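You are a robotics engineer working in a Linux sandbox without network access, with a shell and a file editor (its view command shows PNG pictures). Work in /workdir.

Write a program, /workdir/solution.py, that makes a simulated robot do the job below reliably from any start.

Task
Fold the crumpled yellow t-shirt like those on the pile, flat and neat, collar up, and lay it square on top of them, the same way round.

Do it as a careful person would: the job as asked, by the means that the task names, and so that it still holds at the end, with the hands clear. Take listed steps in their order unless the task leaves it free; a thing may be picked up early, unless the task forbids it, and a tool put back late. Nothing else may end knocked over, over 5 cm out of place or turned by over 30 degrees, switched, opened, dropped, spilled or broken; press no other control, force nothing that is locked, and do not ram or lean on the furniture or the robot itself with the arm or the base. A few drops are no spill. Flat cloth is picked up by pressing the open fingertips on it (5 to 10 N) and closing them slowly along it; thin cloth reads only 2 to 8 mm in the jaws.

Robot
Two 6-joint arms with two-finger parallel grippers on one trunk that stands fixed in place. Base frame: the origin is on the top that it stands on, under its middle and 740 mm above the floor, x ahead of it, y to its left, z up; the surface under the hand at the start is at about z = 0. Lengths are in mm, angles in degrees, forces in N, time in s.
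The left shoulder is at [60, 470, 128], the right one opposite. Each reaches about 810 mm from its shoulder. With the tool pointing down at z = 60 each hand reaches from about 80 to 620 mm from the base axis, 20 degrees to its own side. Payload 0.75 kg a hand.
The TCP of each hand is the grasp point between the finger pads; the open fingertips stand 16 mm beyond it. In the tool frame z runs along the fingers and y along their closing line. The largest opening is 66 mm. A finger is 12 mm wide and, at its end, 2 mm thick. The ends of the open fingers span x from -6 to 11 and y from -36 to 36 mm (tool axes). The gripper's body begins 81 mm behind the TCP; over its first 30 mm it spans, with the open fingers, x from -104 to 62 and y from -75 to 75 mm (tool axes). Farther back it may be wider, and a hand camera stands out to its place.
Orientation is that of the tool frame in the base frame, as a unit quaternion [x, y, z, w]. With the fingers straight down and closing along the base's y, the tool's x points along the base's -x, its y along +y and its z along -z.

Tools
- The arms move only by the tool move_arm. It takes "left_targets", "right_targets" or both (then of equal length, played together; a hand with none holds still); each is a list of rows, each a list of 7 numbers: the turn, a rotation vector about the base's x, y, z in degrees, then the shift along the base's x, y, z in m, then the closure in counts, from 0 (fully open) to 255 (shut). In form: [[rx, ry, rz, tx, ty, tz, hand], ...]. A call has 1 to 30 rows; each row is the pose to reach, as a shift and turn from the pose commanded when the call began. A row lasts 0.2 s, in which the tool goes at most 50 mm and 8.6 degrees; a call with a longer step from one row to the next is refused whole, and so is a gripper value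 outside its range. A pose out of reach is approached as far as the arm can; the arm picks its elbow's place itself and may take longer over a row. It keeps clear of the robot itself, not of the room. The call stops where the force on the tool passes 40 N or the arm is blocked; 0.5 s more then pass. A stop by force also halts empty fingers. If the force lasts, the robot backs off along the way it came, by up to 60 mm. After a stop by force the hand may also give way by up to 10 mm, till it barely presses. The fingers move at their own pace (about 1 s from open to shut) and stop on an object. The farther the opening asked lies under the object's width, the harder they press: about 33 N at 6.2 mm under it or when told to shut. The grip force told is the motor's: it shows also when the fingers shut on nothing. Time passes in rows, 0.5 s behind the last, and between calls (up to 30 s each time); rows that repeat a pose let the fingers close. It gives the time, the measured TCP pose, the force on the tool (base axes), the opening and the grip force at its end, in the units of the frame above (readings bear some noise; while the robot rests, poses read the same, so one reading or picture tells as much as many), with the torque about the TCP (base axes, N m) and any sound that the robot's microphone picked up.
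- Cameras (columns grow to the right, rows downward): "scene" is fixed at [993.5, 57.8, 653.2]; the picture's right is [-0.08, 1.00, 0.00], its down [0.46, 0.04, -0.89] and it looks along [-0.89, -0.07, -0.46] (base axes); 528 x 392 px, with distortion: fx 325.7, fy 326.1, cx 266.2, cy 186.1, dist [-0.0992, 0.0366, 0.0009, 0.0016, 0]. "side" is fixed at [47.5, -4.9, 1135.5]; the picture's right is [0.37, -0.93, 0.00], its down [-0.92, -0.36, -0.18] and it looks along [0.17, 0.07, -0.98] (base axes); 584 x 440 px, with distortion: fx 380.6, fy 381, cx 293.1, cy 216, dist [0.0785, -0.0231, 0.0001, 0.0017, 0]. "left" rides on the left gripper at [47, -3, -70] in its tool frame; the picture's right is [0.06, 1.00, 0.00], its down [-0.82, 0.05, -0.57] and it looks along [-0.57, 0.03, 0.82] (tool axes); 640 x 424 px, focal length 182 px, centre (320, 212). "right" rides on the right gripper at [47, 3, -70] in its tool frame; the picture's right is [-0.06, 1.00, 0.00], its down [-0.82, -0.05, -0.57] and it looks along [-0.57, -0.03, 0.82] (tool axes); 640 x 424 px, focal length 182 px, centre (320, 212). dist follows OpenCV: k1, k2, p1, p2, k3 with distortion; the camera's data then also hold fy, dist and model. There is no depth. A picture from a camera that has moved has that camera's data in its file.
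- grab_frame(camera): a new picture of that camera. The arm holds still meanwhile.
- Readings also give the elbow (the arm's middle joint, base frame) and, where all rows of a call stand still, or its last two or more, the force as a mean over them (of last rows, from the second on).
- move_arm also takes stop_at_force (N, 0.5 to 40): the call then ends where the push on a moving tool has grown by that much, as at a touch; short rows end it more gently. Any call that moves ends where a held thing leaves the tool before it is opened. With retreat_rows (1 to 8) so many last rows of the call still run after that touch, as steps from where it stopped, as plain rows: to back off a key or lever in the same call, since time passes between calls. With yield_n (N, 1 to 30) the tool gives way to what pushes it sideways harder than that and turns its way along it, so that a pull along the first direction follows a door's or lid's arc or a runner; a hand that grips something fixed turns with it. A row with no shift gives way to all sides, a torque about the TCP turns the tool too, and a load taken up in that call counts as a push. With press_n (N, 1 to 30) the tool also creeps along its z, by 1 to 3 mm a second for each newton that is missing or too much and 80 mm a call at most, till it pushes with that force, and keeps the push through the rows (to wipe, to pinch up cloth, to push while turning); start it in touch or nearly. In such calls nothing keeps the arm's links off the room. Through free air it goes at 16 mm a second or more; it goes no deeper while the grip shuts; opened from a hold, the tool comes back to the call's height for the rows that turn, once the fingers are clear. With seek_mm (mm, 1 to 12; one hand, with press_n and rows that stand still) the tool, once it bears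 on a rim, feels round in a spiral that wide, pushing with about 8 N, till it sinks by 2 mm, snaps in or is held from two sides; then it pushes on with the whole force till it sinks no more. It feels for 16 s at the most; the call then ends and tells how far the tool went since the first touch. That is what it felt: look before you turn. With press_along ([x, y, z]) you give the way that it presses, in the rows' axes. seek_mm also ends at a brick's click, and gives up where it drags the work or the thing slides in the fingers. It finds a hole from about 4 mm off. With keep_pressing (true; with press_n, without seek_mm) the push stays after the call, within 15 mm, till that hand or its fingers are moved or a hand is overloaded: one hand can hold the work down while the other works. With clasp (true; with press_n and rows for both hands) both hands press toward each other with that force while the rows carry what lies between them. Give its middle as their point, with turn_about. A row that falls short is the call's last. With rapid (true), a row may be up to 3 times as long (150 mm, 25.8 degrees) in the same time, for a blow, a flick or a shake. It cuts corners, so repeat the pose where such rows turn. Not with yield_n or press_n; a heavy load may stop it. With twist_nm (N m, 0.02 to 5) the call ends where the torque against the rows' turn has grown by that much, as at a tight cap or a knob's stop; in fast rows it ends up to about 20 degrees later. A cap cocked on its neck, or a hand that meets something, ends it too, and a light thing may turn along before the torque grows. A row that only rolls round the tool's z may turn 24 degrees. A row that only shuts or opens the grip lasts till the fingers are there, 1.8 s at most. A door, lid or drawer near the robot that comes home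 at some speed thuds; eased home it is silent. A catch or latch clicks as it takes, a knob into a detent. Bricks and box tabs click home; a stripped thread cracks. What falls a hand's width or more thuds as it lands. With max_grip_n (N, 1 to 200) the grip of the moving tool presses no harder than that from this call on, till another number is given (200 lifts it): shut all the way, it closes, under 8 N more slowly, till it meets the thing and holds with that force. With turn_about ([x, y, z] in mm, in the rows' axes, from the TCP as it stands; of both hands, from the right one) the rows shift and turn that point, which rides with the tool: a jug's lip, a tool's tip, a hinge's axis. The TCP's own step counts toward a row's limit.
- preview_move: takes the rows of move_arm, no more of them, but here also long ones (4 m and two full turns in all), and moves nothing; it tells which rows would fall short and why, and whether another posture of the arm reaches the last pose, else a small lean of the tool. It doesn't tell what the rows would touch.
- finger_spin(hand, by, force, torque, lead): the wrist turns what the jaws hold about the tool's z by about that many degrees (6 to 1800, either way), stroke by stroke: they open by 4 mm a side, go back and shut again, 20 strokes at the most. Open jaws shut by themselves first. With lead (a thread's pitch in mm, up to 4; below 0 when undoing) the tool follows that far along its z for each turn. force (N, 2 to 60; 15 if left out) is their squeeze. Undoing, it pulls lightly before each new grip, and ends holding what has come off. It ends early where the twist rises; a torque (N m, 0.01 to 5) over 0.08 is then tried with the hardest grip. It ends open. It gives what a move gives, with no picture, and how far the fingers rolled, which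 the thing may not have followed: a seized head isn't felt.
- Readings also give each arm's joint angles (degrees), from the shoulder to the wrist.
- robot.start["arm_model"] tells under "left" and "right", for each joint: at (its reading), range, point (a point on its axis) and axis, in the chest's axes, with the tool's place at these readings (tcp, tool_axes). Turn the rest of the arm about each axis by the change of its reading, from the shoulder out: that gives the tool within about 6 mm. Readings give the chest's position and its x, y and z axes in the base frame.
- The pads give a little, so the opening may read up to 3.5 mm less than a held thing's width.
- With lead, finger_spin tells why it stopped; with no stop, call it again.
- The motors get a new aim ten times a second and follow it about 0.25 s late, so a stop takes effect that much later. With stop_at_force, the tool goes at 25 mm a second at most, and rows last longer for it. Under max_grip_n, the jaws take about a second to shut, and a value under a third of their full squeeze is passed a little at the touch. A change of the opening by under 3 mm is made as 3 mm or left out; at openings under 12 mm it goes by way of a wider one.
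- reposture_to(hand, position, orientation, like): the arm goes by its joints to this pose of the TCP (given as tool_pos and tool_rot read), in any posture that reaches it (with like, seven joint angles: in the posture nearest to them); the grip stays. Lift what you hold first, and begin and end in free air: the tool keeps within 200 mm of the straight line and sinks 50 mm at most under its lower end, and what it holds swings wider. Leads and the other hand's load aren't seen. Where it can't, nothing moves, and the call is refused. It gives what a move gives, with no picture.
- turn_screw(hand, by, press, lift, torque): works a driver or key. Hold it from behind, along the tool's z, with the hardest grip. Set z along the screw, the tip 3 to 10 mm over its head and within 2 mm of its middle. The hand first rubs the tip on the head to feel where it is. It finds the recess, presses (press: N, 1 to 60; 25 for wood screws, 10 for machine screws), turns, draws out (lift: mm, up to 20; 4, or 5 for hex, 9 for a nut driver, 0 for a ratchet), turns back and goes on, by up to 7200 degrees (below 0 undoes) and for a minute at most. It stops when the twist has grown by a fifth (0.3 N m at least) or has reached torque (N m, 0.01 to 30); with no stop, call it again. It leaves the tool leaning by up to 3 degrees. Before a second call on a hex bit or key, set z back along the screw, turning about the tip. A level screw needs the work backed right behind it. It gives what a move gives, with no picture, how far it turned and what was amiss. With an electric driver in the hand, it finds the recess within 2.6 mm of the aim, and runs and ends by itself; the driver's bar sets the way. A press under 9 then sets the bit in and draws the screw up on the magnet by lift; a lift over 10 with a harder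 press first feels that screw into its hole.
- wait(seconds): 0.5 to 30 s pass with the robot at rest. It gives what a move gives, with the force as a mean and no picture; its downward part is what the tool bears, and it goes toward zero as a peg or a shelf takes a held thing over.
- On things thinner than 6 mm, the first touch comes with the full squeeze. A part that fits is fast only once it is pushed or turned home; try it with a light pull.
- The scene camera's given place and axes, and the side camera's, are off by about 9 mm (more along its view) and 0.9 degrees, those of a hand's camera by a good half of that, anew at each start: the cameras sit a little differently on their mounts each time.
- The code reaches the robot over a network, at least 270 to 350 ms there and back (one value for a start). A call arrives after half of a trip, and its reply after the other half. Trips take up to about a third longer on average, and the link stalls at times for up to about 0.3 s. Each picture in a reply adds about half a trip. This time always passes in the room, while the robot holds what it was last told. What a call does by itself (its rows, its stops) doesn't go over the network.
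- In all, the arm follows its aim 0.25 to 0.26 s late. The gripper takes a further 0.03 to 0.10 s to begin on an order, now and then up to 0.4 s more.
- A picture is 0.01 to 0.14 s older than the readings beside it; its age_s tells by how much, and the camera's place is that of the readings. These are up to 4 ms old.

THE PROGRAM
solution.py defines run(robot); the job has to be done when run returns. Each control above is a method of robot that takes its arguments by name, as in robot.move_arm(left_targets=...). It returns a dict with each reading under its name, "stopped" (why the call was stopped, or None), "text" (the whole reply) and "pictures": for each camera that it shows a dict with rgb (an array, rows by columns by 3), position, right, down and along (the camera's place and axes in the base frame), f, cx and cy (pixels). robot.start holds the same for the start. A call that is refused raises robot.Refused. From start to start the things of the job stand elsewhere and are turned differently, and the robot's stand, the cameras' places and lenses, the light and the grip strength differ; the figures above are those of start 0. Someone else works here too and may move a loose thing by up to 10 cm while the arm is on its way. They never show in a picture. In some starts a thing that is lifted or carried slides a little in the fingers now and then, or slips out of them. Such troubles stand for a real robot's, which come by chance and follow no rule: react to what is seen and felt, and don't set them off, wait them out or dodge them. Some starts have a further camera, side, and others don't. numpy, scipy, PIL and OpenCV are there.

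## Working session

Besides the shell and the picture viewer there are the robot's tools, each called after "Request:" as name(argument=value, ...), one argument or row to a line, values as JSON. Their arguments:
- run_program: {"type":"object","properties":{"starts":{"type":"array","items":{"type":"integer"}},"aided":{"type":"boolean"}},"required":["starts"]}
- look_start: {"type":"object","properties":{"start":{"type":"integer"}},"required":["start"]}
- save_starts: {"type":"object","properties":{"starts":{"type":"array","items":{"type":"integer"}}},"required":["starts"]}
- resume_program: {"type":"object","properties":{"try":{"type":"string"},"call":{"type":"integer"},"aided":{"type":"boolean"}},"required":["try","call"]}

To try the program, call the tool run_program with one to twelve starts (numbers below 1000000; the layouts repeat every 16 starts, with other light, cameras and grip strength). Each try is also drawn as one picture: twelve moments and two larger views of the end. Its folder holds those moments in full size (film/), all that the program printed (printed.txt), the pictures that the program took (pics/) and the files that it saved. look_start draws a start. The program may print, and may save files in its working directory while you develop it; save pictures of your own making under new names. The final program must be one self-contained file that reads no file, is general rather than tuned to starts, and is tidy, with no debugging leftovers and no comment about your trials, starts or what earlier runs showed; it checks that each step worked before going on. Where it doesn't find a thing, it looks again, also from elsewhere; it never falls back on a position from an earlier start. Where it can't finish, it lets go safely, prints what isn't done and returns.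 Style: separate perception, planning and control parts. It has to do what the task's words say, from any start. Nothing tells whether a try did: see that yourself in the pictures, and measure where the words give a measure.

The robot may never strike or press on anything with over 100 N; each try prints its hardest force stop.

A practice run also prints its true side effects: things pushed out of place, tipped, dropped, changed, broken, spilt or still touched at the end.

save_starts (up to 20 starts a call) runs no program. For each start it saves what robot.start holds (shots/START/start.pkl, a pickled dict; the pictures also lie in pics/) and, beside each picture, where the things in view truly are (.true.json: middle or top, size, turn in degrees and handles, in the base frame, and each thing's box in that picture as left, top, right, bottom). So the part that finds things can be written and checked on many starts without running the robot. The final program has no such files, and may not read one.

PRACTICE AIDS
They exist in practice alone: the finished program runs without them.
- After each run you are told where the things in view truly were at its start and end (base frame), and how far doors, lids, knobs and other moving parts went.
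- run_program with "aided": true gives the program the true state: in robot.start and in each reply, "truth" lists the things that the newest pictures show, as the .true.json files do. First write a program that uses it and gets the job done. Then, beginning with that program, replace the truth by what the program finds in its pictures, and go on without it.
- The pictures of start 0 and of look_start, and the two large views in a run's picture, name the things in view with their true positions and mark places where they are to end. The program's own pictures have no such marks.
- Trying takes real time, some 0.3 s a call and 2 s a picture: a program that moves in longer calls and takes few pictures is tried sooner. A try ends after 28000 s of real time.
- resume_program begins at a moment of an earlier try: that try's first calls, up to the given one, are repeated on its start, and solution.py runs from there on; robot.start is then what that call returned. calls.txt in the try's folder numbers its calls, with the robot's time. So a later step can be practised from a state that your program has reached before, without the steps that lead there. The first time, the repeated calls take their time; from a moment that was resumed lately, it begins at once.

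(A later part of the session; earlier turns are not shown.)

```bash
cd /workdir && cat src/b_shape.py src/c_arm.py
```

```text
# ======================================================================================
# Perception: shirts
# ======================================================================================

# The shirt's pattern as (u, v): u across from its middle line, v along from its hem.
HALF_WIDTH, SHIRT_LENGTH = 156.0, 424.0
SLEEVE_TIP = np.array([242.0, 318])
BODY = np.array([(156, 0), (157, 243), (160, 368), (50, 424), (0, 414)], float)
SLEEVE = np.array([(157, 243), (195, 244), (242, 318), (160, 368)], float)


class Frame:
    """A shirt's place on the table: v runs along the heading axis, u to the left of it."""

    def __init__(self, origin, axis):
        self.origin, self.axis = np.asarray(origin, float), axis
        self.basis = np.array([unit(axis + 90), unit(axis)])

    def at(self, u, v):
        return self.origin + np.stack(np.broadcast_arrays(u, v), axis=-1) @ self.basis

    def local(self, points):
        return (points - self.origin) @ self.basis.T

    def side(self, hand):
        """Sign of u on a hand's side."""
        return np.sign(self.basis[0, 1]) * (1 if hand == LEFT else -1)


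def extent(local, axis, where, band=4.0):
    """Least and greatest coordinate along an axis, of the points near a place on the other axis."""
    cut = local[np.abs(local[:, 1 - axis] - where) <= band, axis]
    if len(cut) < 6:
        raise Setback("the shirt is not where it was laid")
    return np.percentile(cut, [0.5, 99.5]) + (-1, 1)


def is_hem(view, mask, first, second):
    """Whether the edge between two points is straight and has a row of stitches along it."""
    half = length(first - second) / 2
    frame = Frame((first + second) / 2, heading(first - second) - 90)
    across, depths = np.linspace(30 - half, half - 30, 40), np.arange(-30.0, 70)
    across = across[sample(grown(view.dark, 8).astype(np.float32), frame.at(across, 5)) < 0.5]
    cloth = sample(mask.astype(np.float32), frame.at(across[:, None], depths)) > 0.5
    if len(across) < 20 or cloth[:, 50:].mean() < 0.95 or cloth[:, :10].mean() > 0.05:
        return False
    edge = depths[np.argmax(cloth, axis=1)]
    smooth = np.polyval(np.polyfit(across, edge, 2), across)
    shades = np.median(sample(view.light, frame.at(across[:, None], smooth[:, None] + np.arange(4, 31))), axis=0)
    stitches = max(min(shades[:index - 2].max(), shades[index + 5:].max()) - shades[index] for index in range(5, 13))
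    return np.percentile(np.abs(edge - smooth), 95) < 3.5 and stitches > 0.02


def find_hem(view, mask):
    """The hem's two corners, the left one first as seen from the hem toward the collar; or None."""
    pairs = [(first, second) for first, second in permutations(find_corners(mask, 0.42), 2)
             if 278 < length(first.place - second.place) < 335 and is_hem(view, mask, first.place, second.place)]
    return min(pairs, key=lambda pair: pair[0].share + pair[1].share, default=None)


def squared(frame, mask, stretch):
    """The frame set along the middle of the cloth's sides over a stretch of v, and on its near end."""
    for _ in range(2):
        local = frame.local(GRID[mask])
        places = np.linspace(*stretch, 12)
        slope, offset = np.polyfit(places, [extent(local, 0, v).mean() for v in places], 1)
        frame = Frame(frame.at(offset, 0), frame.axis + np.degrees(np.arctan(slope)))
    local = frame.local(GRID[mask])
    return Frame(frame.at(0, np.median([extent(local, 1, u)[0] for u in range(-60, 61, 15)])), frame.axis)


def neckline(u):
    """How far the pattern's top edge lies beyond the collar's two peaks."""
    return np.where(np.abs(u) < 50, 12 * ((u / 50) ** 2 - 1), -0.55 * (np.abs(u) - 50))


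def find_neck(frame, mask):
    """A frame midway between the collar's peaks, at the far end of the cloth; or None."""
    local = frame.local(outline(mask))
    places = np.arange(-130.0, 131, 2)
    far = np.array([local[np.abs(local[:, 0] - u) < 1.5, 1].max(initial=-999) for u in places])
    fits = []
    for middle in places[np.abs(places) < 50]:
        near = np.abs(places - middle) <= 72
        for slope in np.linspace(-0.24, 0.24, 17):
            rest = far[near] - neckline(places[near] - middle) - slope * (places[near] - middle)
            fits.append((np.minimum(np.abs(rest - np.median(rest)), 8).mean(), middle, np.median(rest), slope))
    misfit, middle, level, slope = min(fits)
    return Frame(frame.at(middle, level), frame.axis - np.degrees(np.arctan(slope))) if misfit < 3.2 else None


class Rectangle:
    """The box round a folded shirt that lies roughly along a heading; its frame is in its middle."""

    def __init__(self, mask, axis):
        self.mask, points = mask, GRID[mask]
        frame = Frame(points.mean(axis=0), axis)
        reach = 0.3 * np.ptp(frame.local(points)[:, 1])
        frame = squared(frame, mask, (-reach, reach))
        low, high = np.percentile(frame.local(points), [0.3, 99.7], axis=0)
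        self.frame = Frame(frame.at(*(low + high) / 2), frame.axis)
        self.size = high - low + CELL
        self.fill = len(points) * CELL ** 2 / np.prod(self.size)


def collar_heading(view, mask):
    """Heading from the print's blue band toward the collar, or None if the band does not show."""
    band = largest(shrunk(view.blue & mask, 2))
    if band.sum() * CELL ** 2 < 600:
        return None
    points = GRID[band]
    across = np.linalg.eigh(np.cov(points.T))[1][:, 0]
    mountain = view.green & mask & grown(band, 40)
    return heading(across * np.sign(across @ (GRID[mountain if mountain.any() else mask].mean(0) - points.mean(0))))


def find_pile(view):
    """The box round the pile's top shirt, its axis pointing to the collar; or None."""
    red = largest(shrunk(view.red, 4))
    if red.sum() * CELL ** 2 < 15000:
        return None
    top = grown(ndimage.binary_fill_holes(red | filled(hull(GRID[red]))), 4)
    axis = collar_heading(view, top)
    return None if axis is None else Rectangle(top, axis)


# ======================================================================================
# Planning: how the arms can stand
# ======================================================================================
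# A hand's state is (x, y, z, yaw, lean x, lean y, opening): the place of its fingertips, the
# heading across which they close, and how far and which way they are swung out of the vertical.

PLACE, YAW, LEAN, OPENING = slice(0, 3), 3, slice(4, 6), 6
SHOULDER = {LEFT: np.array([60.0, 470, 128]), RIGHT: np.array([60.0, -470, 128])}
UPPER_ARM, FOREARM, WRIST_TO_TCP, WRIST_REACH = 306.0, 300.0, 200.0, 586.0
TIP, OPEN, POST_RADIUS = 16.0, 66.0, 18.0
# Balls (x, y, z, radius) that cover a gripper, in its tool frame.
HAND_BALLS = np.array([[0, 0, -12, 22], [0, 0, -55, 36], [0, 42, -100, 38], [0, -42, -100, 38],
                       [-68, 0, -95, 40], [30, 0, -95, 36], [0, 0, -150, 42], [0, 0, -200, 45.0]])
BALL_RADII = np.r_[HAND_BALLS[:, 3], [38.0] * 6]
MARGIN = 20.0
LEAN_CHANGES = np.array([(x, y) for x in range(-90, 91, 5) for y in range(-90, 91, 5) if np.hypot(x, y) <= 90])


def bearing(hand, point):
    """Heading from a hand's shoulder to a point."""
    return heading(np.asarray(point)[:2] - SHOULDER[hand][:2])


def tip_offset(axes, opening):
    """From the TCP to the middle of the fingertips, at the height of their lowest edge."""
    offset = TIP * axes[..., 2] + 2.5 * axes[..., 0]
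    offset[..., 2] -= 8.5 * np.abs(axes[..., 2, 0]) + opening / 2 * np.abs(axes[..., 2, 1])
    return offset


class Stances:
    """Poses of one arm for a number of hand states."""

    def __init__(self, hand, states):
        self.states = states = np.atleast_2d(states)
        swing = Rotation.from_rotvec(np.c_[states[:, 5], -states[:, 4], np.zeros(len(states))], degrees=True)
        self.rotation = swing * Rotation.from_euler("ZY", np.c_[states[:, YAW], [180] * len(states)], degrees=True)
        axes = self.rotation.as_matrix()
        fingers = axes[..., 2]
        self.tcp = states[:, PLACE] - tip_offset(axes, states[:, OPENING])
        wrist = self.tcp - WRIST_TO_TCP * fingers - SHOULDER[hand]
        span, out = length(wrist), length(wrist[:, :2])
        stoop = np.arctan2(out, wrist[:, 2]) - np.arccos(
            np.clip((UPPER_ARM ** 2 + span ** 2 - FOREARM ** 2) / (2 * UPPER_ARM * span), -1, 1))
        ahead = wrist[:, :2] / out[:, None]
        elbow = UPPER_ARM * np.c_[ahead * np.sin(stoop)[:, None], np.cos(stoop)]
        forearm = (wrist - elbow) / FOREARM
        under = np.c_[ahead * forearm[:, 2:], -(ahead * forearm[:, :2]).sum(1)]
        self.reachable = ((span <= WRIST_REACH) & (out > 90) & (stoop < np.radians(78))
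                          & ((fingers * forearm).sum(1) > np.cos(np.radians(118))) & ((fingers * under).sum(1) > 0.08))
        gripper = self.tcp[:, None] + np.einsum("nij,bj->nbi", axes, HAND_BALLS[:, :3])
        self.balls = np.concatenate([gripper, SHOULDER[hand] + np.linspace(elbow, wrist, 6, False, axis=1)], axis=1)

    def clear(self, room):
        """Which of them keep off the table, the camera post and the room."""
        return (((length(self.balls[..., :2]) - BALL_RADII).min(1) > POST_RADIUS + MARGIN)
                & ((room.distance(self.balls) - BALL_RADII).min(1) > MARGIN)
                & ((self.balls[:, 1:, 2] - BALL_RADII[1:]).min(1) > 6))


def gaps(first, second):
    """Least gap between two arms, for each pairing of their sets of balls."""
    distances = cdist(first.reshape(-1, 3), second.reshape(-1, 3)).reshape(*first.shape[:2], *second.shape[:2])
    return (distances - BALL_RADII[:, None, None] - BALL_RADII).min(axis=(1, 3))


def cheapest(offers, resting, room):
    """Of the offered {hand: (states, costs)}, the cheapest that the arms can take together."""
    balls = {hand: Stances(hand, state).balls for hand, state in resting.items()}
    costs, states = {hand: np.zeros(1) for hand in resting}, {}
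    for hand, (offered, cost) in offers.items():
        stances = Stances(hand, offered)
        good = np.nonzero(stances.reachable & stances.clear(room))[0]
        if not len(good):
            raise Setback(f"the {hand} hand cannot reach {np.round(offered[0, PLACE])}")
        good = good[np.argsort(cost[good])]
        balls[hand], costs[hand], states[hand] = stances.balls[good], cost[good], offered[good]
    for count in (1, 40, 200):
        total = costs[LEFT][:count, None] + costs[RIGHT][:count]
        total[gaps(balls[LEFT][:count], balls[RIGHT][:count]) < MARGIN] = np.inf
        if np.isfinite(total.min()):
            best = dict(zip(HANDS, np.unravel_index(np.argmin(total), total.shape)))
            return {hand: states[hand][best[hand]] for hand in offers}
    raise Setback("the hands would get in each other's way")


def leaning(wanted, before, resting, room):
    """The wanted states, leaned as far as reach and clearance demand."""
    offers = {}
    for hand, state in wanted.items():
        states = np.tile(state, (len(LEAN_CHANGES), 1))
        states[:, LEAN] += LEAN_CHANGES
        offers[hand] = states, length(LEAN_CHANGES) ** 2 + 3 * length(states[:, LEAN] - before[hand][LEAN])
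    return cheapest(offers, resting, room)


def pinch_offers(hand, point, closing, opening, strictness=1.0):
    """States in which both fingertips touch down at a point, closing near a heading, with their costs."""
    yaws, tilts = np.meshgrid(bearing(hand, point) + np.arange(-120, 121, 6), np.arange(-28, 45, 4))
    yaws, tilts = yaws.ravel(), tilts.ravel()
    states = np.c_[np.tile(point, (len(yaws), 1)), yaws, tilts[:, None] * unit(yaws).T, [opening] * len(yaws)]
    return states, (strictness * wrap(yaws + 90 - closing, 180) ** 2 + tilts ** 2
                    + 0.12 * (yaws - bearing(hand, point)) ** 2)
```

```bash
cd /workdir && cat src/e_ctl.py dev/exp5.py
```

```text
# ======================================================================================
# Control
# ======================================================================================

ROW_SHIFT, ROW_TURN, MAX_ROWS = 49.0, 8.4, 30
PARK = {LEFT: (300, 540, 220), RIGHT: (300, -540, 220)}


class Goal:
    """A waypoint of one hand's fingertips; what is left out stays as it is."""

    def __init__(self, place=(None,) * 3, yaw=None, lean=(None,) * 2, opening=None, rows=1):
        self.values = [*place, yaw, *lean, opening]
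        self.rows = rows

    def after(self, state):
        return np.array([old if new is None else new for old, new in zip(state, self.values)], float)


class Hands:
    """Moves the two hands along fingertip paths and keeps track of what they were told."""

    def __init__(self, robot):
        self.robot = robot
        self.reply = robot.start
        self.room = Room()
        self.wanted, self.state = {}, {}
        for hand in HANDS:
            shut = self.reply[f"{hand}_finger_force"] > 5
            self.adopt_reading(hand, 0.0 if shut else min(OPEN, self.width(hand)))

    def width(self, hand):
        return self.reply[f"{hand}_gripper_width"]

    def holds(self, hand):
        return self.state[hand][OPENING] == 0 and self.width(hand) > 0.7

    def place(self, hand):
        """Where the fingertips were told to be."""
        return self.state[hand][PLACE].copy()

    def lag(self, hand):
        """How far the hand stands off its command."""
        return np.array(self.reply[f"{hand}_tool_pos"]) - Stances(hand, self.state[hand]).tcp[0]

    def adopt_reading(self, hand, opening):
        position, rotation = np.array(self.reply[f"{hand}_tool_pos"]), Rotation.from_quat(self.reply[f"{hand}_tool_rot"])
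        axes = rotation.as_matrix()
        lean = heading([-axes[2, 2], length(axes[:2, 2])]) * unit(heading(axes[:, 2]))
        closing = Rotation.from_rotvec([-lean[1], lean[0], 0], degrees=True).apply(axes[:, 1])
        ahead = bearing(hand, position)
        yaw = ahead + wrap(heading(closing) - 90 - ahead)
        self.wanted[hand] = self.state[hand] = np.r_[position + tip_offset(axes, opening), yaw, lean, opening]

    def move(self, paths, pace=1.0):
        """Plays {hand: [Goal, ...]} together; raises Setback if a hand is stopped or falls short."""
        rows, wanted = self.plan(paths, pace)
        for first in range(0, len(rows), MAX_ROWS):
            self.play(rows[first:first + MAX_ROWS], rapid=pace > 1)
        self.wanted.update(wanted)

    def plan(self, paths, pace):
        """Rows of {hand: state}, and the states wanted at the end."""
        resting = {hand: self.state[hand] for hand in HANDS if hand not in paths}
        wanted, now = ({hand: states[hand] for hand in paths} for states in (self.wanted, self.state))
        rows = []
        for goals in zip_longest(*paths.values(), fillvalue=Goal()):
            ends = {hand: goal.after(wanted[hand]) for hand, goal in zip(paths, goals)}
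            parts = 1 + int(max(length(ends[hand][PLACE] - wanted[hand][PLACE]) for hand in paths) / 60)
            route = [now]
            for share in np.arange(1, parts + 1) / parts:
                between = {hand: wanted[hand] + share * (ends[hand] - wanted[hand]) for hand in paths}
                route.append(leaning(between, route[-1], resting, self.room))
            rows += rows_along(route, pace, max(goal.rows for goal in goals))
            wanted, now = ends, route[-1]
        return rows, wanted

    def play(self, rows, rapid):
        arguments = {"rapid": True} if rapid else {}
        for hand in rows[0]:
            start, stances = Stances(hand, self.state[hand]), Stances(hand, [row[hand] for row in rows])
            arguments[f"{hand}_targets"] = np.c_[
                (stances.rotation * start.rotation[0].inv()).as_rotvec(degrees=True), (stances.tcp - start.tcp) / 1000,
                np.clip(255 * (1 - stances.states[:, OPENING] / OPEN), 0, 255)].tolist()
        try:
            self.reply = self.robot.move_arm(**arguments)
        except self.robot.Refused as refusal:
            raise Setback(f"a move was refused: {refusal}")
        self.state.update(rows[-1])
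        self.wanted.update(rows[-1])
        astray = [hand for hand in rows[0] if length(self.lag(hand)) > 45]
        if self.reply["stopped"] or astray:
            for hand in rows[0]:
                self.adopt_reading(hand, self.state[hand][OPENING])
            raise Setback(self.reply["stopped"] or f"the {astray[0]} hand fell short")

    def park(self, hands=HANDS):
        """Raises the hands, opens them and takes them out of the cameras' way."""
        paths = {}
        for hand in hands:
            place = self.place(hand)
            place[:2] += 0.15 * (PARK[hand][:2] - place[:2])
            paths[hand] = [Goal((*place[:2], max(place[2], 150))), Goal(PARK[hand], 0, (0, 0), OPEN)]
        self.move(paths, pace=1.8)


def rows_along(route, pace, least):
    """Evenly timed rows along a route of {hand: state}, none longer than the pace allows."""
    states = {hand: np.array([stop[hand] for stop in route]) for hand in route[0]}
    effort = np.zeros(len(route) - 1)
    for hand in states:
        stances = Stances(hand, states[hand])
        turns = np.degrees((stances.rotation[1:] * stances.rotation[:-1].inv()).magnitude())
        effort = np.max([effort, length(np.diff(stances.tcp, axis=0)) / ROW_SHIFT, turns / ROW_TURN], axis=0)
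    effort = np.r_[0, np.cumsum(effort / pace + 1e-6)]
    count = max(least, int(np.ceil(1.02 * effort[-1])))
    return [{hand: np.array([np.interp(done, effort, column) for column in states[hand].T]) for hand in states}
            for done in np.linspace(0, effort[-1], count + 1)[1:]]


import sys; sys.path.insert(0, '/workdir/dev')
from lib import *
from wrap import *
V = START % 12
STRETCH = (0, 8, 16)[V % 3]; TW = (34, 44)[V//3 % 2]; OVER = (10, 0)[V//6]; LEANIN = 25
INSET = (28, 42)[V % 2]; HW = (54, 66)[V//2 % 2]
F = 85.; BED = Frame((128, 24), 22); TMAX = 72; SHOW = Frame((495, 130), 180); EDGE_IN = 20

class Job:
    def __init__(s, robot):
        s.robot = robot; s.hands = Hands(robot); s.camera = None
    def look(s, name, z=4.0):
        p = s.robot.grab_frame(camera='side')['pictures']['side']; s.rgb = p['rgb']
        first = s.camera is None
        if first: s.camera = Camera(p); s.camera.calibrate(p['rgb'])
        s.view = TopView(s.camera, p['rgb'], z); s.mask = s.view.shirt(); s.corners = find_corners(s.mask); s.P = GRID[s.mask]
        if first: s.pile = find_pile(TopView(s.camera, s.rgb, 60.)); s.hands.room = Room(s.view, s.pile)
        draw(s.robot, s.view.rgb, name, [], [c.place for c in s.corners]); log('LOOK', name, 'area', s.mask.sum()*4//100)
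    def snap(s, *cams):
        for h in cams: s.robot.grab_frame(camera=h)
    def pinch(s, spec, width=40, strict=1.0, floor=0, rise=30, least=0.7, depth=5):
        H = s.hands
        for attempt in range(2):
            G = cheapest({h: pinch_offers(h, np.r_[p, floor+25], a, width, strict) for h, (p, a) in spec.items()}, {h: H.state[h] for h in HANDS if h not in spec}, H.room)
            if attempt: H.move({h: [Goal(opening=width), Goal((*g[:2], floor+26), g[YAW], g[LEAN])] for h, g in G.items()})
            else: H.move({h: [Goal((*H.place(h)[:2], max(H.place(h)[2], floor+85))), Goal((*g[:2], floor+85), g[YAW], g[LEAN], width), Goal((*g[:2], floor+22), rows=2)] for h, g in G.items()}, pace=2)
            aim = {h: g[:2]-np.clip(H.lag(h)[:2], -8, 8)*0.8 for h, g in G.items()}
            H.move({h: [Goal((*p, floor-depth), rows=2), Goal(), Goal(opening=0), Goal((*p, floor+rise))] for h, p in aim.items()})
            for h, (p, a) in spec.items(): log('PINCH', h, p, 'dev', round(wrap(G[h][YAW]+90-a, 180)), 'lean', G[h][LEAN], 'width', width, 'depth', depth, 'held', H.width(h), 'at', H.place(h)+H.lag(h))
            spec = {h: v for h, v in spec.items() if H.width(h) < least}
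            if not spec: return
            width = min(66, width+10); depth += 6
        if not all(H.holds(h) for h in spec): raise Setback('empty')
    def release(s, hands=HANDS, width=36):
        s.hands.move({h: [Goal(opening=width), Goal(s.hands.place(h)+(0, 0, 55))] for h in hands})
    def hang_and_lay(s, corner):
        H = s.hands; s.pinch({LEFT: (corner.inset(8), corner.inward+90)}, width=30, depth=3)
        p = H.place(LEFT)[:2]; top = np.array([370, -10, 570])
        H.move({LEFT: [Goal((*(0.6*p+0.4*top[:2]), 280), bearing(LEFT, p), (0, 0)), Goal(top, bearing(LEFT, top))]}, pace=1.6)
        H.move({LEFT: [Goal((370, -15, 510)), Goal((350, 260, 280), -45), Goal((335, 480, 80), -45), Goal((330, 540, 25))]}, pace=1.2)
        if not H.holds(LEFT): raise Setback('lost')
    def drape(s, span, fr, drop, travel, yaws=None, land=14):
        H = s.hands; at = lambda h, v, z, d=span: (*fr.at(fr.side(h)*d/2, v), z)
        mid = (H.place(LEFT)+H.place(RIGHT))[:2]/2; now = heading(H.place(LEFT)-H.place(RIGHT))-90; turn = wrap(fr.axis-now, 180)
        up = Frame((mid+fr.at(0, travel))/2, fr.axis-turn/2)
        yaws = yaws or {h: 0.8*bearing(h, at(h, travel/2, 0)) for h in HANDS}
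        H.move({h: [Goal((*up.at(up.side(h)*(span-16)/2, 0), 0.68*(drop+40)), (yaws[h]+H.wanted[h][YAW])/2, (0, 0)), Goal(at(h, travel, drop+40), yaws[h])] for h in HANDS}, pace=1.4)
        log('  stretch', round(span), 'lag', H.lag(LEFT), H.lag(RIGHT), 'lean', H.state[LEFT][LEAN], H.state[RIGHT][LEAN])
        if not all(H.holds(h) for h in HANDS): raise Setback('lost')
        H.move({h: [Goal(at(h, travel-5, drop)), Goal(at(h, 0.85*travel, 0.85*drop)), Goal(at(h, 0.14*travel, 60)), Goal(at(h, 0, land))] for h in HANDS})
        if not all(H.holds(h) for h in HANDS): raise Setback('lost')
    def sep(s): return length(s.hands.place(LEFT)[:2]-s.hands.place(RIGHT)[:2])
    def rolled_hem(s):
        uv = SHOW.local(s.P)
        try: w = [extent(uv, 0, v) for v in (150, 200, 250)]; e = [extent(uv, 1, np.mean(w)+u)[1] for u in (-100, 0, 100)]
        except Setback: return None
        if all(280 < np.ptp(x) < 335 for x in w) and min(e) > 265 and np.ptp(e) < 45:
            return [corner_at(s.mask, s.P[np.argmax(uv[:, 1]+k*uv[:, 0]-1e3*(uv[:, 1] < 200))]) for k in (-1, 1)]
    def unfold(s):
        H = s.hands; state = 'heap'; s.look('heap'); swaps = 0
        for step in range(9):
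            try:
                hem = find_hem(s.view, s.mask) if state != 'line' else None
                if not hem and state == 'draped':
                    hem = s.rolled_hem()
                    if hem: log('ROLLED')
                if s.robot.t > TMAX+10*bool(hem): return False
                if hem:
                    a, b = sorted(hem, key=lambda c: -c.place[1]); log('ACT hem'); ax = heading(a.place-b.place)
                    held = [h for h in HANDS if H.state[h][OPENING] == 0]
                    if held: s.release(held)
                    s.pinch({LEFT: (a.inset(16), ax), RIGHT: (b.inset(16), ax)}, width=34, strict=0.2)
                    turn = wrap(BED.axis+90-ax); s.frame = BED
                    s.drape(s.sep()-10, Frame(BED.at(0, 4), BED.axis), 405, 362, {h: H.wanted[h][YAW]+turn for h in HANDS}, 8); s.release(); H.park(); s.look('hem')
                    return True
                if state == 'line':
                    hold = H.place(LEFT)[:2]; far = max(s.corners, key=lambda c: length(c.place-hold)); L = length(far.place-hold); log('  line length', L.round())
                    if L > 400:
                        log('ACT both'); s.pinch({RIGHT: (far.inset(12), far.inward+90)}, width=34, depth=3)
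                        s.drape(s.sep()+6, SHOW, 315, 345); state = 'draped'; swaps = 0; s.look('draped')
                    else:
                        log('ACT rehang'); s.release([LEFT]); s.hang_and_lay(far); s.look('line')
                elif state == 'draped' and swaps < 2:
                    A, B = H.place(LEFT)[:2], H.place(RIGHT)[:2]; deep = max(SHOW.local(c.place)[1] for c in s.corners)
                    cands = [(length(c.place-(B if h == LEFT else A)), h, c) for c in s.corners for h in HANDS if SHOW.local(c.place)[1] > max(130, deep-45)]
                    if not cands: raise Setback('no apex')
                    d, h, c = max(cands, key=lambda t: t[0]); log('ACT apex', h, d.round(), c.place, 'deep', round(deep))
                    s.release([h]); s.pinch({h: (c.inset(12), c.inward+90)}, width=34, strict=0.4, depth=3)
                    s.drape(min(s.sep()+4, 480), SHOW, 315, 345); swaps += 1; s.look('apex')
                else:
                    if state == 'draped': s.release(); H.park([RIGHT])
                    c = min(s.corners, key=lambda c: c.share+0.0012*length(c.place-SHOULDER[LEFT][:2])); log('ACT hang', c.place, round(c.share, 2))
                    s.hang_and_lay(c); state = 'line'; s.look('line')
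            except Setback as e:
                log('SETBACK', e)
                for h in HANDS:
                    if H.place(h)[2] > 150 and H.holds(h): H.move({h: [Goal((350, 200 if h == LEFT else -50, H.place(h)[2])), Goal((350, 300 if h == LEFT else -50, 120), bearing(h, (350, 100)))]}, pace=1.5)
                s.release(); H.park(); state = 'heap'; s.look('setback')
        return False
    def tuck(s, side, u, v0):
        H = s.hands; fr = s.frame; uv = fr.local(s.P); lo, hi = extent(uv, 1, side*u); inward = -side*fr.basis[0]
        D = SHIRT_LENGTH+neckline(F)-2*EDGE_IN+STRETCH; log('ACT tuck', side, round(u), lo.round(), hi.round(), 'v0', round(v0), 'D', D.round(), 'pull', (D-(hi-lo-2*EDGE_IN)).round())
        s.pinch({LEFT: (fr.at(side*u, hi-EDGE_IN), fr.axis+90), RIGHT: (fr.at(side*u, lo+EDGE_IN), fr.axis+90)}, width=TW, strict=2, rise=10, least=2.6)
        end = {RIGHT: fr.at(side*u, v0+EDGE_IN), LEFT: fr.at(side*u, v0+EDGE_IN+D)}
        l0 = {h: H.wanted[h][LEAN] for h in HANDS}; at = lambda h, d, z: (*(end[h]+d*inward), z)
        H.move({h: [Goal(at(h, 25, 55)), Goal(at(h, 100, 125)), Goal(at(h, 185, 165))] for h in HANDS}); s.snap('scene')
        log('  taut', *[(fr.basis@H.lag(h)[:2], fr.basis@np.array(H.reply[h+'_wrist_force'][:2]), H.width(h)) for h in HANDS])
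        H.move({h: [Goal(at(h, 190, 118)), Goal(at(h, 135, 108)), Goal(at(h, 95, 44), lean=l0[h]+LEANIN*inward/2), Goal(at(h, 36, 38), lean=l0[h]+LEANIN*inward), Goal(at(h, -OVER, 8))] for h in HANDS})
        log('  laid', *[(fr.local((H.place(h)+H.lag(h))[:2]), fr.basis@H.lag(h)[:2], H.state[h][LEAN], H.width(h)) for h in HANDS])
        s.release(width=26); H.park()
    def fold(s):
        H = s.hands; fr = squared(s.frame, s.mask, (20, 110)); neck = find_neck(s.frame, s.mask); uv = fr.local(s.P)
        mid = fr.at(extent(uv, 0, 20).mean(), 0)
        s.frame = fr = Frame(mid, heading(neck.origin-mid)) if neck else fr; uv = fr.local(s.P)
        log('FLAT', fr.origin, round(fr.axis), 'W', extent(uv, 0, 20), extent(uv, 0, 100), 'L', uv[:, 1].max().round(), 'u', uv[:, 0].min().round(), uv[:, 0].max().round(), 'print', collar_heading(s.view, s.mask), 'neck', neck and round(neck.axis))
        s.tuck(-1, F, 0); s.look('right', 6); uv = fr.local(s.P)
        vs = np.linspace(30, 370, 9); es = [extent(uv, 0, v)[0] for v in vs]; k = np.polyfit(vs, es, 1); log('EDGE', np.array(es), np.array([extent(uv, 0, v)[1] for v in vs]))
        s.frame = fr = Frame(fr.at(k[1]+F+3, 0), fr.axis+np.degrees(np.arctan(k[0]))); neck = find_neck(fr, s.mask); uv = fr.local(s.P); log('  neck', neck and fr.local(neck.origin))
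        s.tuck(1, F, extent(uv, 1, -50)[0]); s.look('strip', 8); s.snap('scene')
        s.frame = fr = squared(fr, s.mask, (40, 370)); uv = fr.local(s.P); neck = find_neck(fr, s.mask); L = fr.local(neck.origin)[1] if neck else np.percentile(uv[:, 1], 99.8)
        log('STRIP', fr.origin, round(fr.axis), *[extent(uv, 0, v) for v in (25, 100, 200, 300, 370)], L.round(), 'neck', neck and fr.local(neck.origin))
        vc = L-224; e = extent(uv, 0, vc); us = {RIGHT: e[0]+INSET, LEFT: e[1]-INSET}; log('ACT half', vc.round(), e)
        s.pinch({h: (fr.at(us[h], vc), fr.axis) for h in HANDS}, width=HW, strict=2, floor=0, rise=15, least=5.2, depth=6)
        pf, top = s.pile.frame, 62; turn = wrap(pf.axis-fr.axis); yaws = {h: H.wanted[h][YAW]+turn for h in HANDS}
        at = lambda f, h, v, z: (*f.at(us[h], v), z)
        H.move({h: [Goal(at(fr, h, vc, 240)), Goal(at(pf, h, 160, top+240), yaws[h])] for h in HANDS}); s.snap('scene')
        H.move({h: [Goal(at(pf, h, 150, top+195)), Goal(at(pf, h, 85, top+180)), Goal(at(pf, h, -92, top+40)), Goal(at(pf, h, -110, top+14))] for h in HANDS})
        log('  laid', *[(pf.local((H.place(h)+H.lag(h))[:2]), H.lag(h), H.state[h][LEAN], H.width(h)) for h in HANDS]); s.snap('scene')
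        s.release(width=30); H.park(); s.look('pile', top+20); s.snap('scene')
        box = Rectangle(s.mask, pf.axis); log('RESULT', pf.local(box.frame.origin), round(box.frame.axis-pf.axis), box.size, round(box.fill, 2))
def run(robot):
    job = Job(Logged(robot)); log('VARIANT stretch', STRETCH, 'over', OVER, 'tw', TW, 'inset', INSET, 'hw', HW)
    try:
        job.hands.park()
        if os.environ.get('FLAT'): job.frame = BED; job.look('flat'); job.fold()
        elif job.unfold(): job.fold()
    except Setback as e: log('END', e); job.look('end')
```

```bash
cd /workdir && cat dev/wrap.py dev/build.py dev/tneck.py dev/tstereo.py dev/data.py dev/zoom.py dev/seq.py dev/sc.py dev/stages.py
```

```text
"""Logging wrapper for development runs."""
import os, time, builtins, numpy as np, cv2
np.set_printoptions(precision=0, suppress=True, linewidth=220)
LOG = open('log.txt', 'w', buffering=1)
START = int(''.join(c for c in os.getcwd().split('start')[-1].split('_')[0] if c.isdigit()))
def log(*a): builtins.print(*a, file=LOG)
class Logged:
    def __init__(s, robot):
        s.robot = robot; s.start = robot.start; s.Refused = robot.Refused; s.n = 0; s.t = 0; s.truth = None; s.things = []; s.note(robot.start)
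    def note(s, r):
        s.t = r.get('t', s.t); s.cpu = time.process_time()
        for t in r.get('truth', []):
            if 'yellow' in t['name']: s.truth = t
        s.things = r.get('truth', s.things)
    def move_arm(s, **kw):
        t = time.time(); cpu = time.process_time()-s.cpu; r = s.robot.move_arm(**kw); s.n += 1; s.note(r)
        log('  #%d t=%.1f real=%.0f cpu=%.1f' % (s.n, s.t, time.time()-t, cpu), *[f"| {h[0]} {np.array(r[h+'_tool_pos'])} F{np.array(r[h+'_wrist_force'])} w{r[h+'_gripper_width']}" for h in ('left', 'right') if h+'_targets' in kw], r['stopped'] or '')
        return r
    def grab_frame(s, camera):
        r = s.robot.grab_frame(camera=camera); s.n += 1; s.note(r)
        if s.truth and camera == 'side': log('  #%d pic' % s.n, np.array(s.truth['own_corners']).round().astype(int).tolist(), s.truth['neck'], s.truth['lies_open'], s.truth['top_z'])
        return r
    def __getattr__(s, k):
        def f(**kw):
            r = getattr(s.robot, k)(**kw); s.n += 1; s.note(r); return r
        return f
def px(p): return np.round((np.array((380, 650))-1-(np.asarray(p, float)[..., :2]-(-100., -620.))/2)[..., ::-1]).astype(np.int32)
def draw(robot, rgb, name, lines=(), dots=()):
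    im = np.ascontiguousarray(rgb[::-1, ::-1].astype(np.uint8))
    for l, c in zip(lines, [(255, 0, 255), (0, 255, 255), (0, 255, 0), (255, 255, 255)]*3): cv2.polylines(im, [px(l)], True, c, 1)
    for d in dots: cv2.circle(im, tuple(map(int, px(d))), 4, (0, 255, 0), 1)
    t = robot.truth
    if t:
        for k, q in zip(['H1', 'H2', 'S1', 'S2', 'N'], t['own_corners']+[t['neck']]):
            u = tuple(map(int, px(q))); cv2.circle(im, u, 2, (255, 0, 0), -1); cv2.putText(im, k, u, 0, .4, (0, 0, 255), 1)
    cv2.imwrite(f'v{robot.n:03d}_{name}.png', im[..., ::-1])
import glob, sys
out = sys.argv[1] if len(sys.argv) > 1 else '/workdir/dev/lib.py'
open(out, 'w').write(''.join(open(f).read() for f in sorted(glob.glob('/workdir/src/[a-z]_*.py'))))
import sys; sys.path.insert(0,'/workdir/dev')
from data import *
def find_peak(frame, mask, side):
    local = frame.local(outline(mask)); local = local[local[:, 1] > local[:, 1].max()-110]
    places = np.arange(-170.0, 171, 2)
    far = np.array([local[np.abs(local[:, 0] - u) < 1.5, 1].max(initial=-999) for u in places])
    fits = []
    for middle in places[np.abs(places) < 50]:
        near = np.abs(side*(places - middle)-54) <= 44
        for slope in np.linspace(-0.36, 0.36, 25):
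            rest = far[near] - neckline(places[near] - middle) - slope * (places[near] - middle-side*50)
            fits.append((np.minimum(np.abs(rest - np.median(rest)), 8).mean(), middle+side*50, np.median(rest), slope))
    return min(fits)
ims=[]
for name, kind, cam, rgb, T in looks(['011']):
    if kind not in ('hem','right'): continue
    v = TopView(cam, rgb, 4.); m = v.shirt(); fr = Frame((128,24),22); fr=Frame(fr.at(find_neck(fr,m) and fr.local(find_neck(fr,m).origin)[0] or 0,0),22); side = -1 if kind=='hem' else 1
    c, u, l, k = find_peak(fr, m, side)
    im = cv2.remap(v.rgb, *[((fr.at(*np.meshgrid(np.arange(130,-130,-1.), np.arange(440,330,-1.)))-GRID_ORIGIN)/CELL)[...,i].astype(np.float32) for i in (1,0)], cv2.INTER_CUBIC).clip(0,255).astype(np.uint8)
    for o in range(-40,49,4): cv2.circle(im,(int(130-u-side*o),int(440-(l+neckline(50+o)+k*side*o))),2 if o==0 else 0,(255,0,0))
    cv2.putText(im,f'{name} {c:.1f} {k:.2f}',(2,105),0,.4,(0,0,0)); ims.append(im)
ims+=[0*ims[0]]*(-len(ims)%6); cv2.imwrite('view/a.png', np.vstack([np.hstack(ims[i:i+6]) for i in range(0,len(ims),6)])[...,::-1])
import sys, glob, pickle; sys.path.insert(0,'/workdir/dev')
from lib import *
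np.set_printoptions(precision=0, suppress=True, linewidth=220)
def mark(cam,rgb,z):
    v=TopView(cam,rgb,z); red=largest(shrunk(v.red,4))
    if red.sum()*4<5000: return None
    band=largest(shrunk(v.blue&filled(hull(GRID[red])),2))
    if band.sum()*4<1200: return None
    return np.r_[GRID[band].mean(0),z], band.sum()*4, np.ptp(GRID[band][:,1])
R=[]
for f in sorted(glob.glob('/workdir/shots/*/start.pkl'), key=lambda f:int(f.split('/')[-2])):
    st=pickle.load(open(f,'rb')); n=f.split('/')[-2]; out=[]
    for k in ('side','scene'):
        p=st['pictures'][k]; cam=Camera(p); cam.calibrate(p['rgb']); out.append((cam,mark(cam,p['rgb'],50.)))
    if any(m is None for c,m in out): print(n,'none',[m is None for c,m in out], np.array(st['pictures']['scene']['position'])); continue
    px=[c.project(m[0]) for c,m in out]; r=least_squares(lambda X: np.concatenate([c.project(X)-q for (c,m),q in zip(out,px)]), out[0][1][0])
    R.append(r.x)
    if abs(r.x[2]-60)>6: print(n,r.x,r.fun,[m[1:] for c,m in out],np.array(st['pictures']['scene']['position']),out[1][0].correction)
R=np.array(R); np.set_printoptions(precision=1); print(len(R),np.median(R,0),R.std(0))
import sys, glob, re, ast; sys.path.insert(0,'/workdir/dev')
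import geo
from lib import *
np.set_printoptions(precision=0, suppress=True, linewidth=220)
def looks(runs):
    for d in sorted(sum([glob.glob(f'/workdir/runs/{r}_start*') for r in runs], [])):
        fs=sorted(glob.glob(d+'/pics/*_side.png'))[1:]; L=open(d+'/log.txt').read().split('\n')
        T=[(ast.literal_eval(re.search(r'pic (\[\[.*?\]\])',l).group(1)), L[i+1].split()[1]) for i,l in enumerate(L) if ' pic ' in l]
        p=geo.load(fs[0]); cam=Camera(p); cam.calibrate(p['rgb'])
        for k,(f,(t,name)) in enumerate(zip(fs,T)):
            yield f"{d[-12:].split('/')[-1].replace('_start',':')}:+{k+1}", name, cam, geo.load(f)['rgb'], np.array(t,float)
import sys, glob, os; sys.path.insert(0,'/workdir/dev')
import geo
from lib import *
# zoom.py out cols x0,x1,y0,y1,res,z  run:start:call ...
out, cols = sys.argv[1], int(sys.argv[2]); x0,x1,y0,y1,res,z = map(float, sys.argv[3].split(',')); ims=[]
for a in sys.argv[4:]:
    r,s,c = a.split(':'); d=f'/workdir/runs/{r}_start{s}/pics'; fs=sorted(glob.glob(d+'/*_side.png'))
    p0=geo.load(fs[1]); cam=Camera(p0); cam.calibrate(p0['rgb']); p=geo.load(fs[int(c)] if c[0] in '-+' else f'{d}/{int(c):03d}_side.png')
    X,Y=np.meshgrid(np.arange(x1,x0,-res),np.arange(y1,y0,-res),indexing='ij'); uv=cam.project(np.dstack([X,Y,0*X+z])).astype(np.float32)
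    im=cv2.remap(p['rgb'],uv[...,0],uv[...,1],cv2.INTER_CUBIC)
    for g in range(-600,700,50):
        if x0<g<x1: im[int((x1-g)/res),::6]=255; cv2.putText(im,str(g),(0,int((x1-g)/res)),0,.3,(0,0,0))
        if y0<g<y1: im[::6,int((y1-g)/res)]=255; cv2.putText(im,str(g),(int((y1-g)/res),8),0,.3,(0,0,0))
    cv2.putText(im,a,(30,im.shape[0]-4),0,.45,(255,255,255)); ims.append(im)
ims+=[0*ims[0]]*(-len(ims)%cols)
cv2.imwrite(out,np.vstack([np.hstack(ims[i:i+cols]) for i in range(0,len(ims),cols)])[...,::-1])
import sys, glob, cv2, numpy as np
# seq.py out run starts... : one row of annotated top views per start
out, run = sys.argv[1:3]; rows=[]; W=int(sys.argv[3]); cols=1600//W
for s in sys.argv[4:]:
    ims=[]
    for f in sorted(glob.glob(f'/workdir/runs/{run}_start{s}/v*.png') if run!='m' else glob.glob(f'/workdir/mock/m_start{s}/v*.png')):
        if 'heap' in f: continue
        im=cv2.imread(f)[10:340,50:520]; im=cv2.resize(im,(W,W*33//47),interpolation=cv2.INTER_AREA); cv2.putText(im,s+' '+f.split('/')[-1][1:-4],(2,im.shape[0]-4),0,.4,(255,255,255),1); ims.append(im)
    ims+=[0*ims[0]]*(-len(ims)%cols)
    rows+=[np.hstack(ims[i:i+cols]) for i in range(0,len(ims),cols)]
cv2.imwrite(out,np.vstack(rows))
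import sys, glob; sys.path.insert(0,'/workdir/dev')
import geo, cv2, numpy as np
# sc.py out cols size  run:start:index:x,y,z,halfwidth
out, cols, S = sys.argv[1], int(sys.argv[2]), int(sys.argv[3]); ims=[]
for a in sys.argv[4:]:
    r,s,c,q=a.split(':'); q=np.array(list(map(float,q.split(',')))); f=sorted(glob.glob(f'/workdir/runs/{r}_start{s}/pics/*_scene.png'))[int(c)]; p=geo.load(f)
    u=geo.project(p,q[:3]); h=q[3]*p['f']/((q[:3]-p['position'])@p['along']); k=S/2/h
    im=cv2.warpAffine(p['rgb'],np.array([[k,0,S/2-k*u[0]],[0,k,S*3/8-k*u[1]]]),(S,S*3//4),flags=cv2.INTER_CUBIC); cv2.putText(im,f'{s} {f[-13:-10]} {p["position"].round()}',(2,12),0,.4,(255,255,255)); ims.append(im)
ims+=[0*ims[0]]*(-len(ims)%cols)
cv2.imwrite(out,np.vstack([np.hstack(ims[i:i+cols]) for i in range(0,len(ims),cols)])[...,::-1])
import sys,re,ast,numpy as np
np.set_printoptions(precision=0, suppress=True, linewidth=220)
for a in sys.argv[1:]:
    r,s=a.split(':'); L=open(f'/workdir/runs/{r}_start{s}/log.txt').read().split('\n'); print('==',a); fr=None; rows=[]
    for i,l in enumerate(L):
        m=re.search(r'pic (\[\[.*?\]\]) (\[.*?\]) (\S+) (\S+)',l)
        if m: rows.append((L[i+1].split()[1],np.array(ast.literal_eval(m.group(1))+[ast.literal_eval(m.group(2))]),m.group(4)))
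        m=re.match(r'(FLAT|STRIP) \[\s*(\S+)\s+(\S+)\s*\] (\S+)',l)
        if m: rows[-1]+=((np.array([float(m.group(2)),float(m.group(3))]),np.radians(float(m.group(4)))),)
    for row in rows:
        if len(row)>3: fr=row[3]
        if row[0]=='pile': fr=(np.array([135,-251.]),0)
        if fr is None: continue
        B=np.array([[-np.sin(fr[1]),np.cos(fr[1])],[np.cos(fr[1]),np.sin(fr[1])]]); print(f'{row[0]:6}',*[f'{n}{np.r_[B@(p[:2]-fr[0]),p[2]]}' for n,p in zip(['H1','H2','S1','S2','N'],row[1])],'top',row[2])
```

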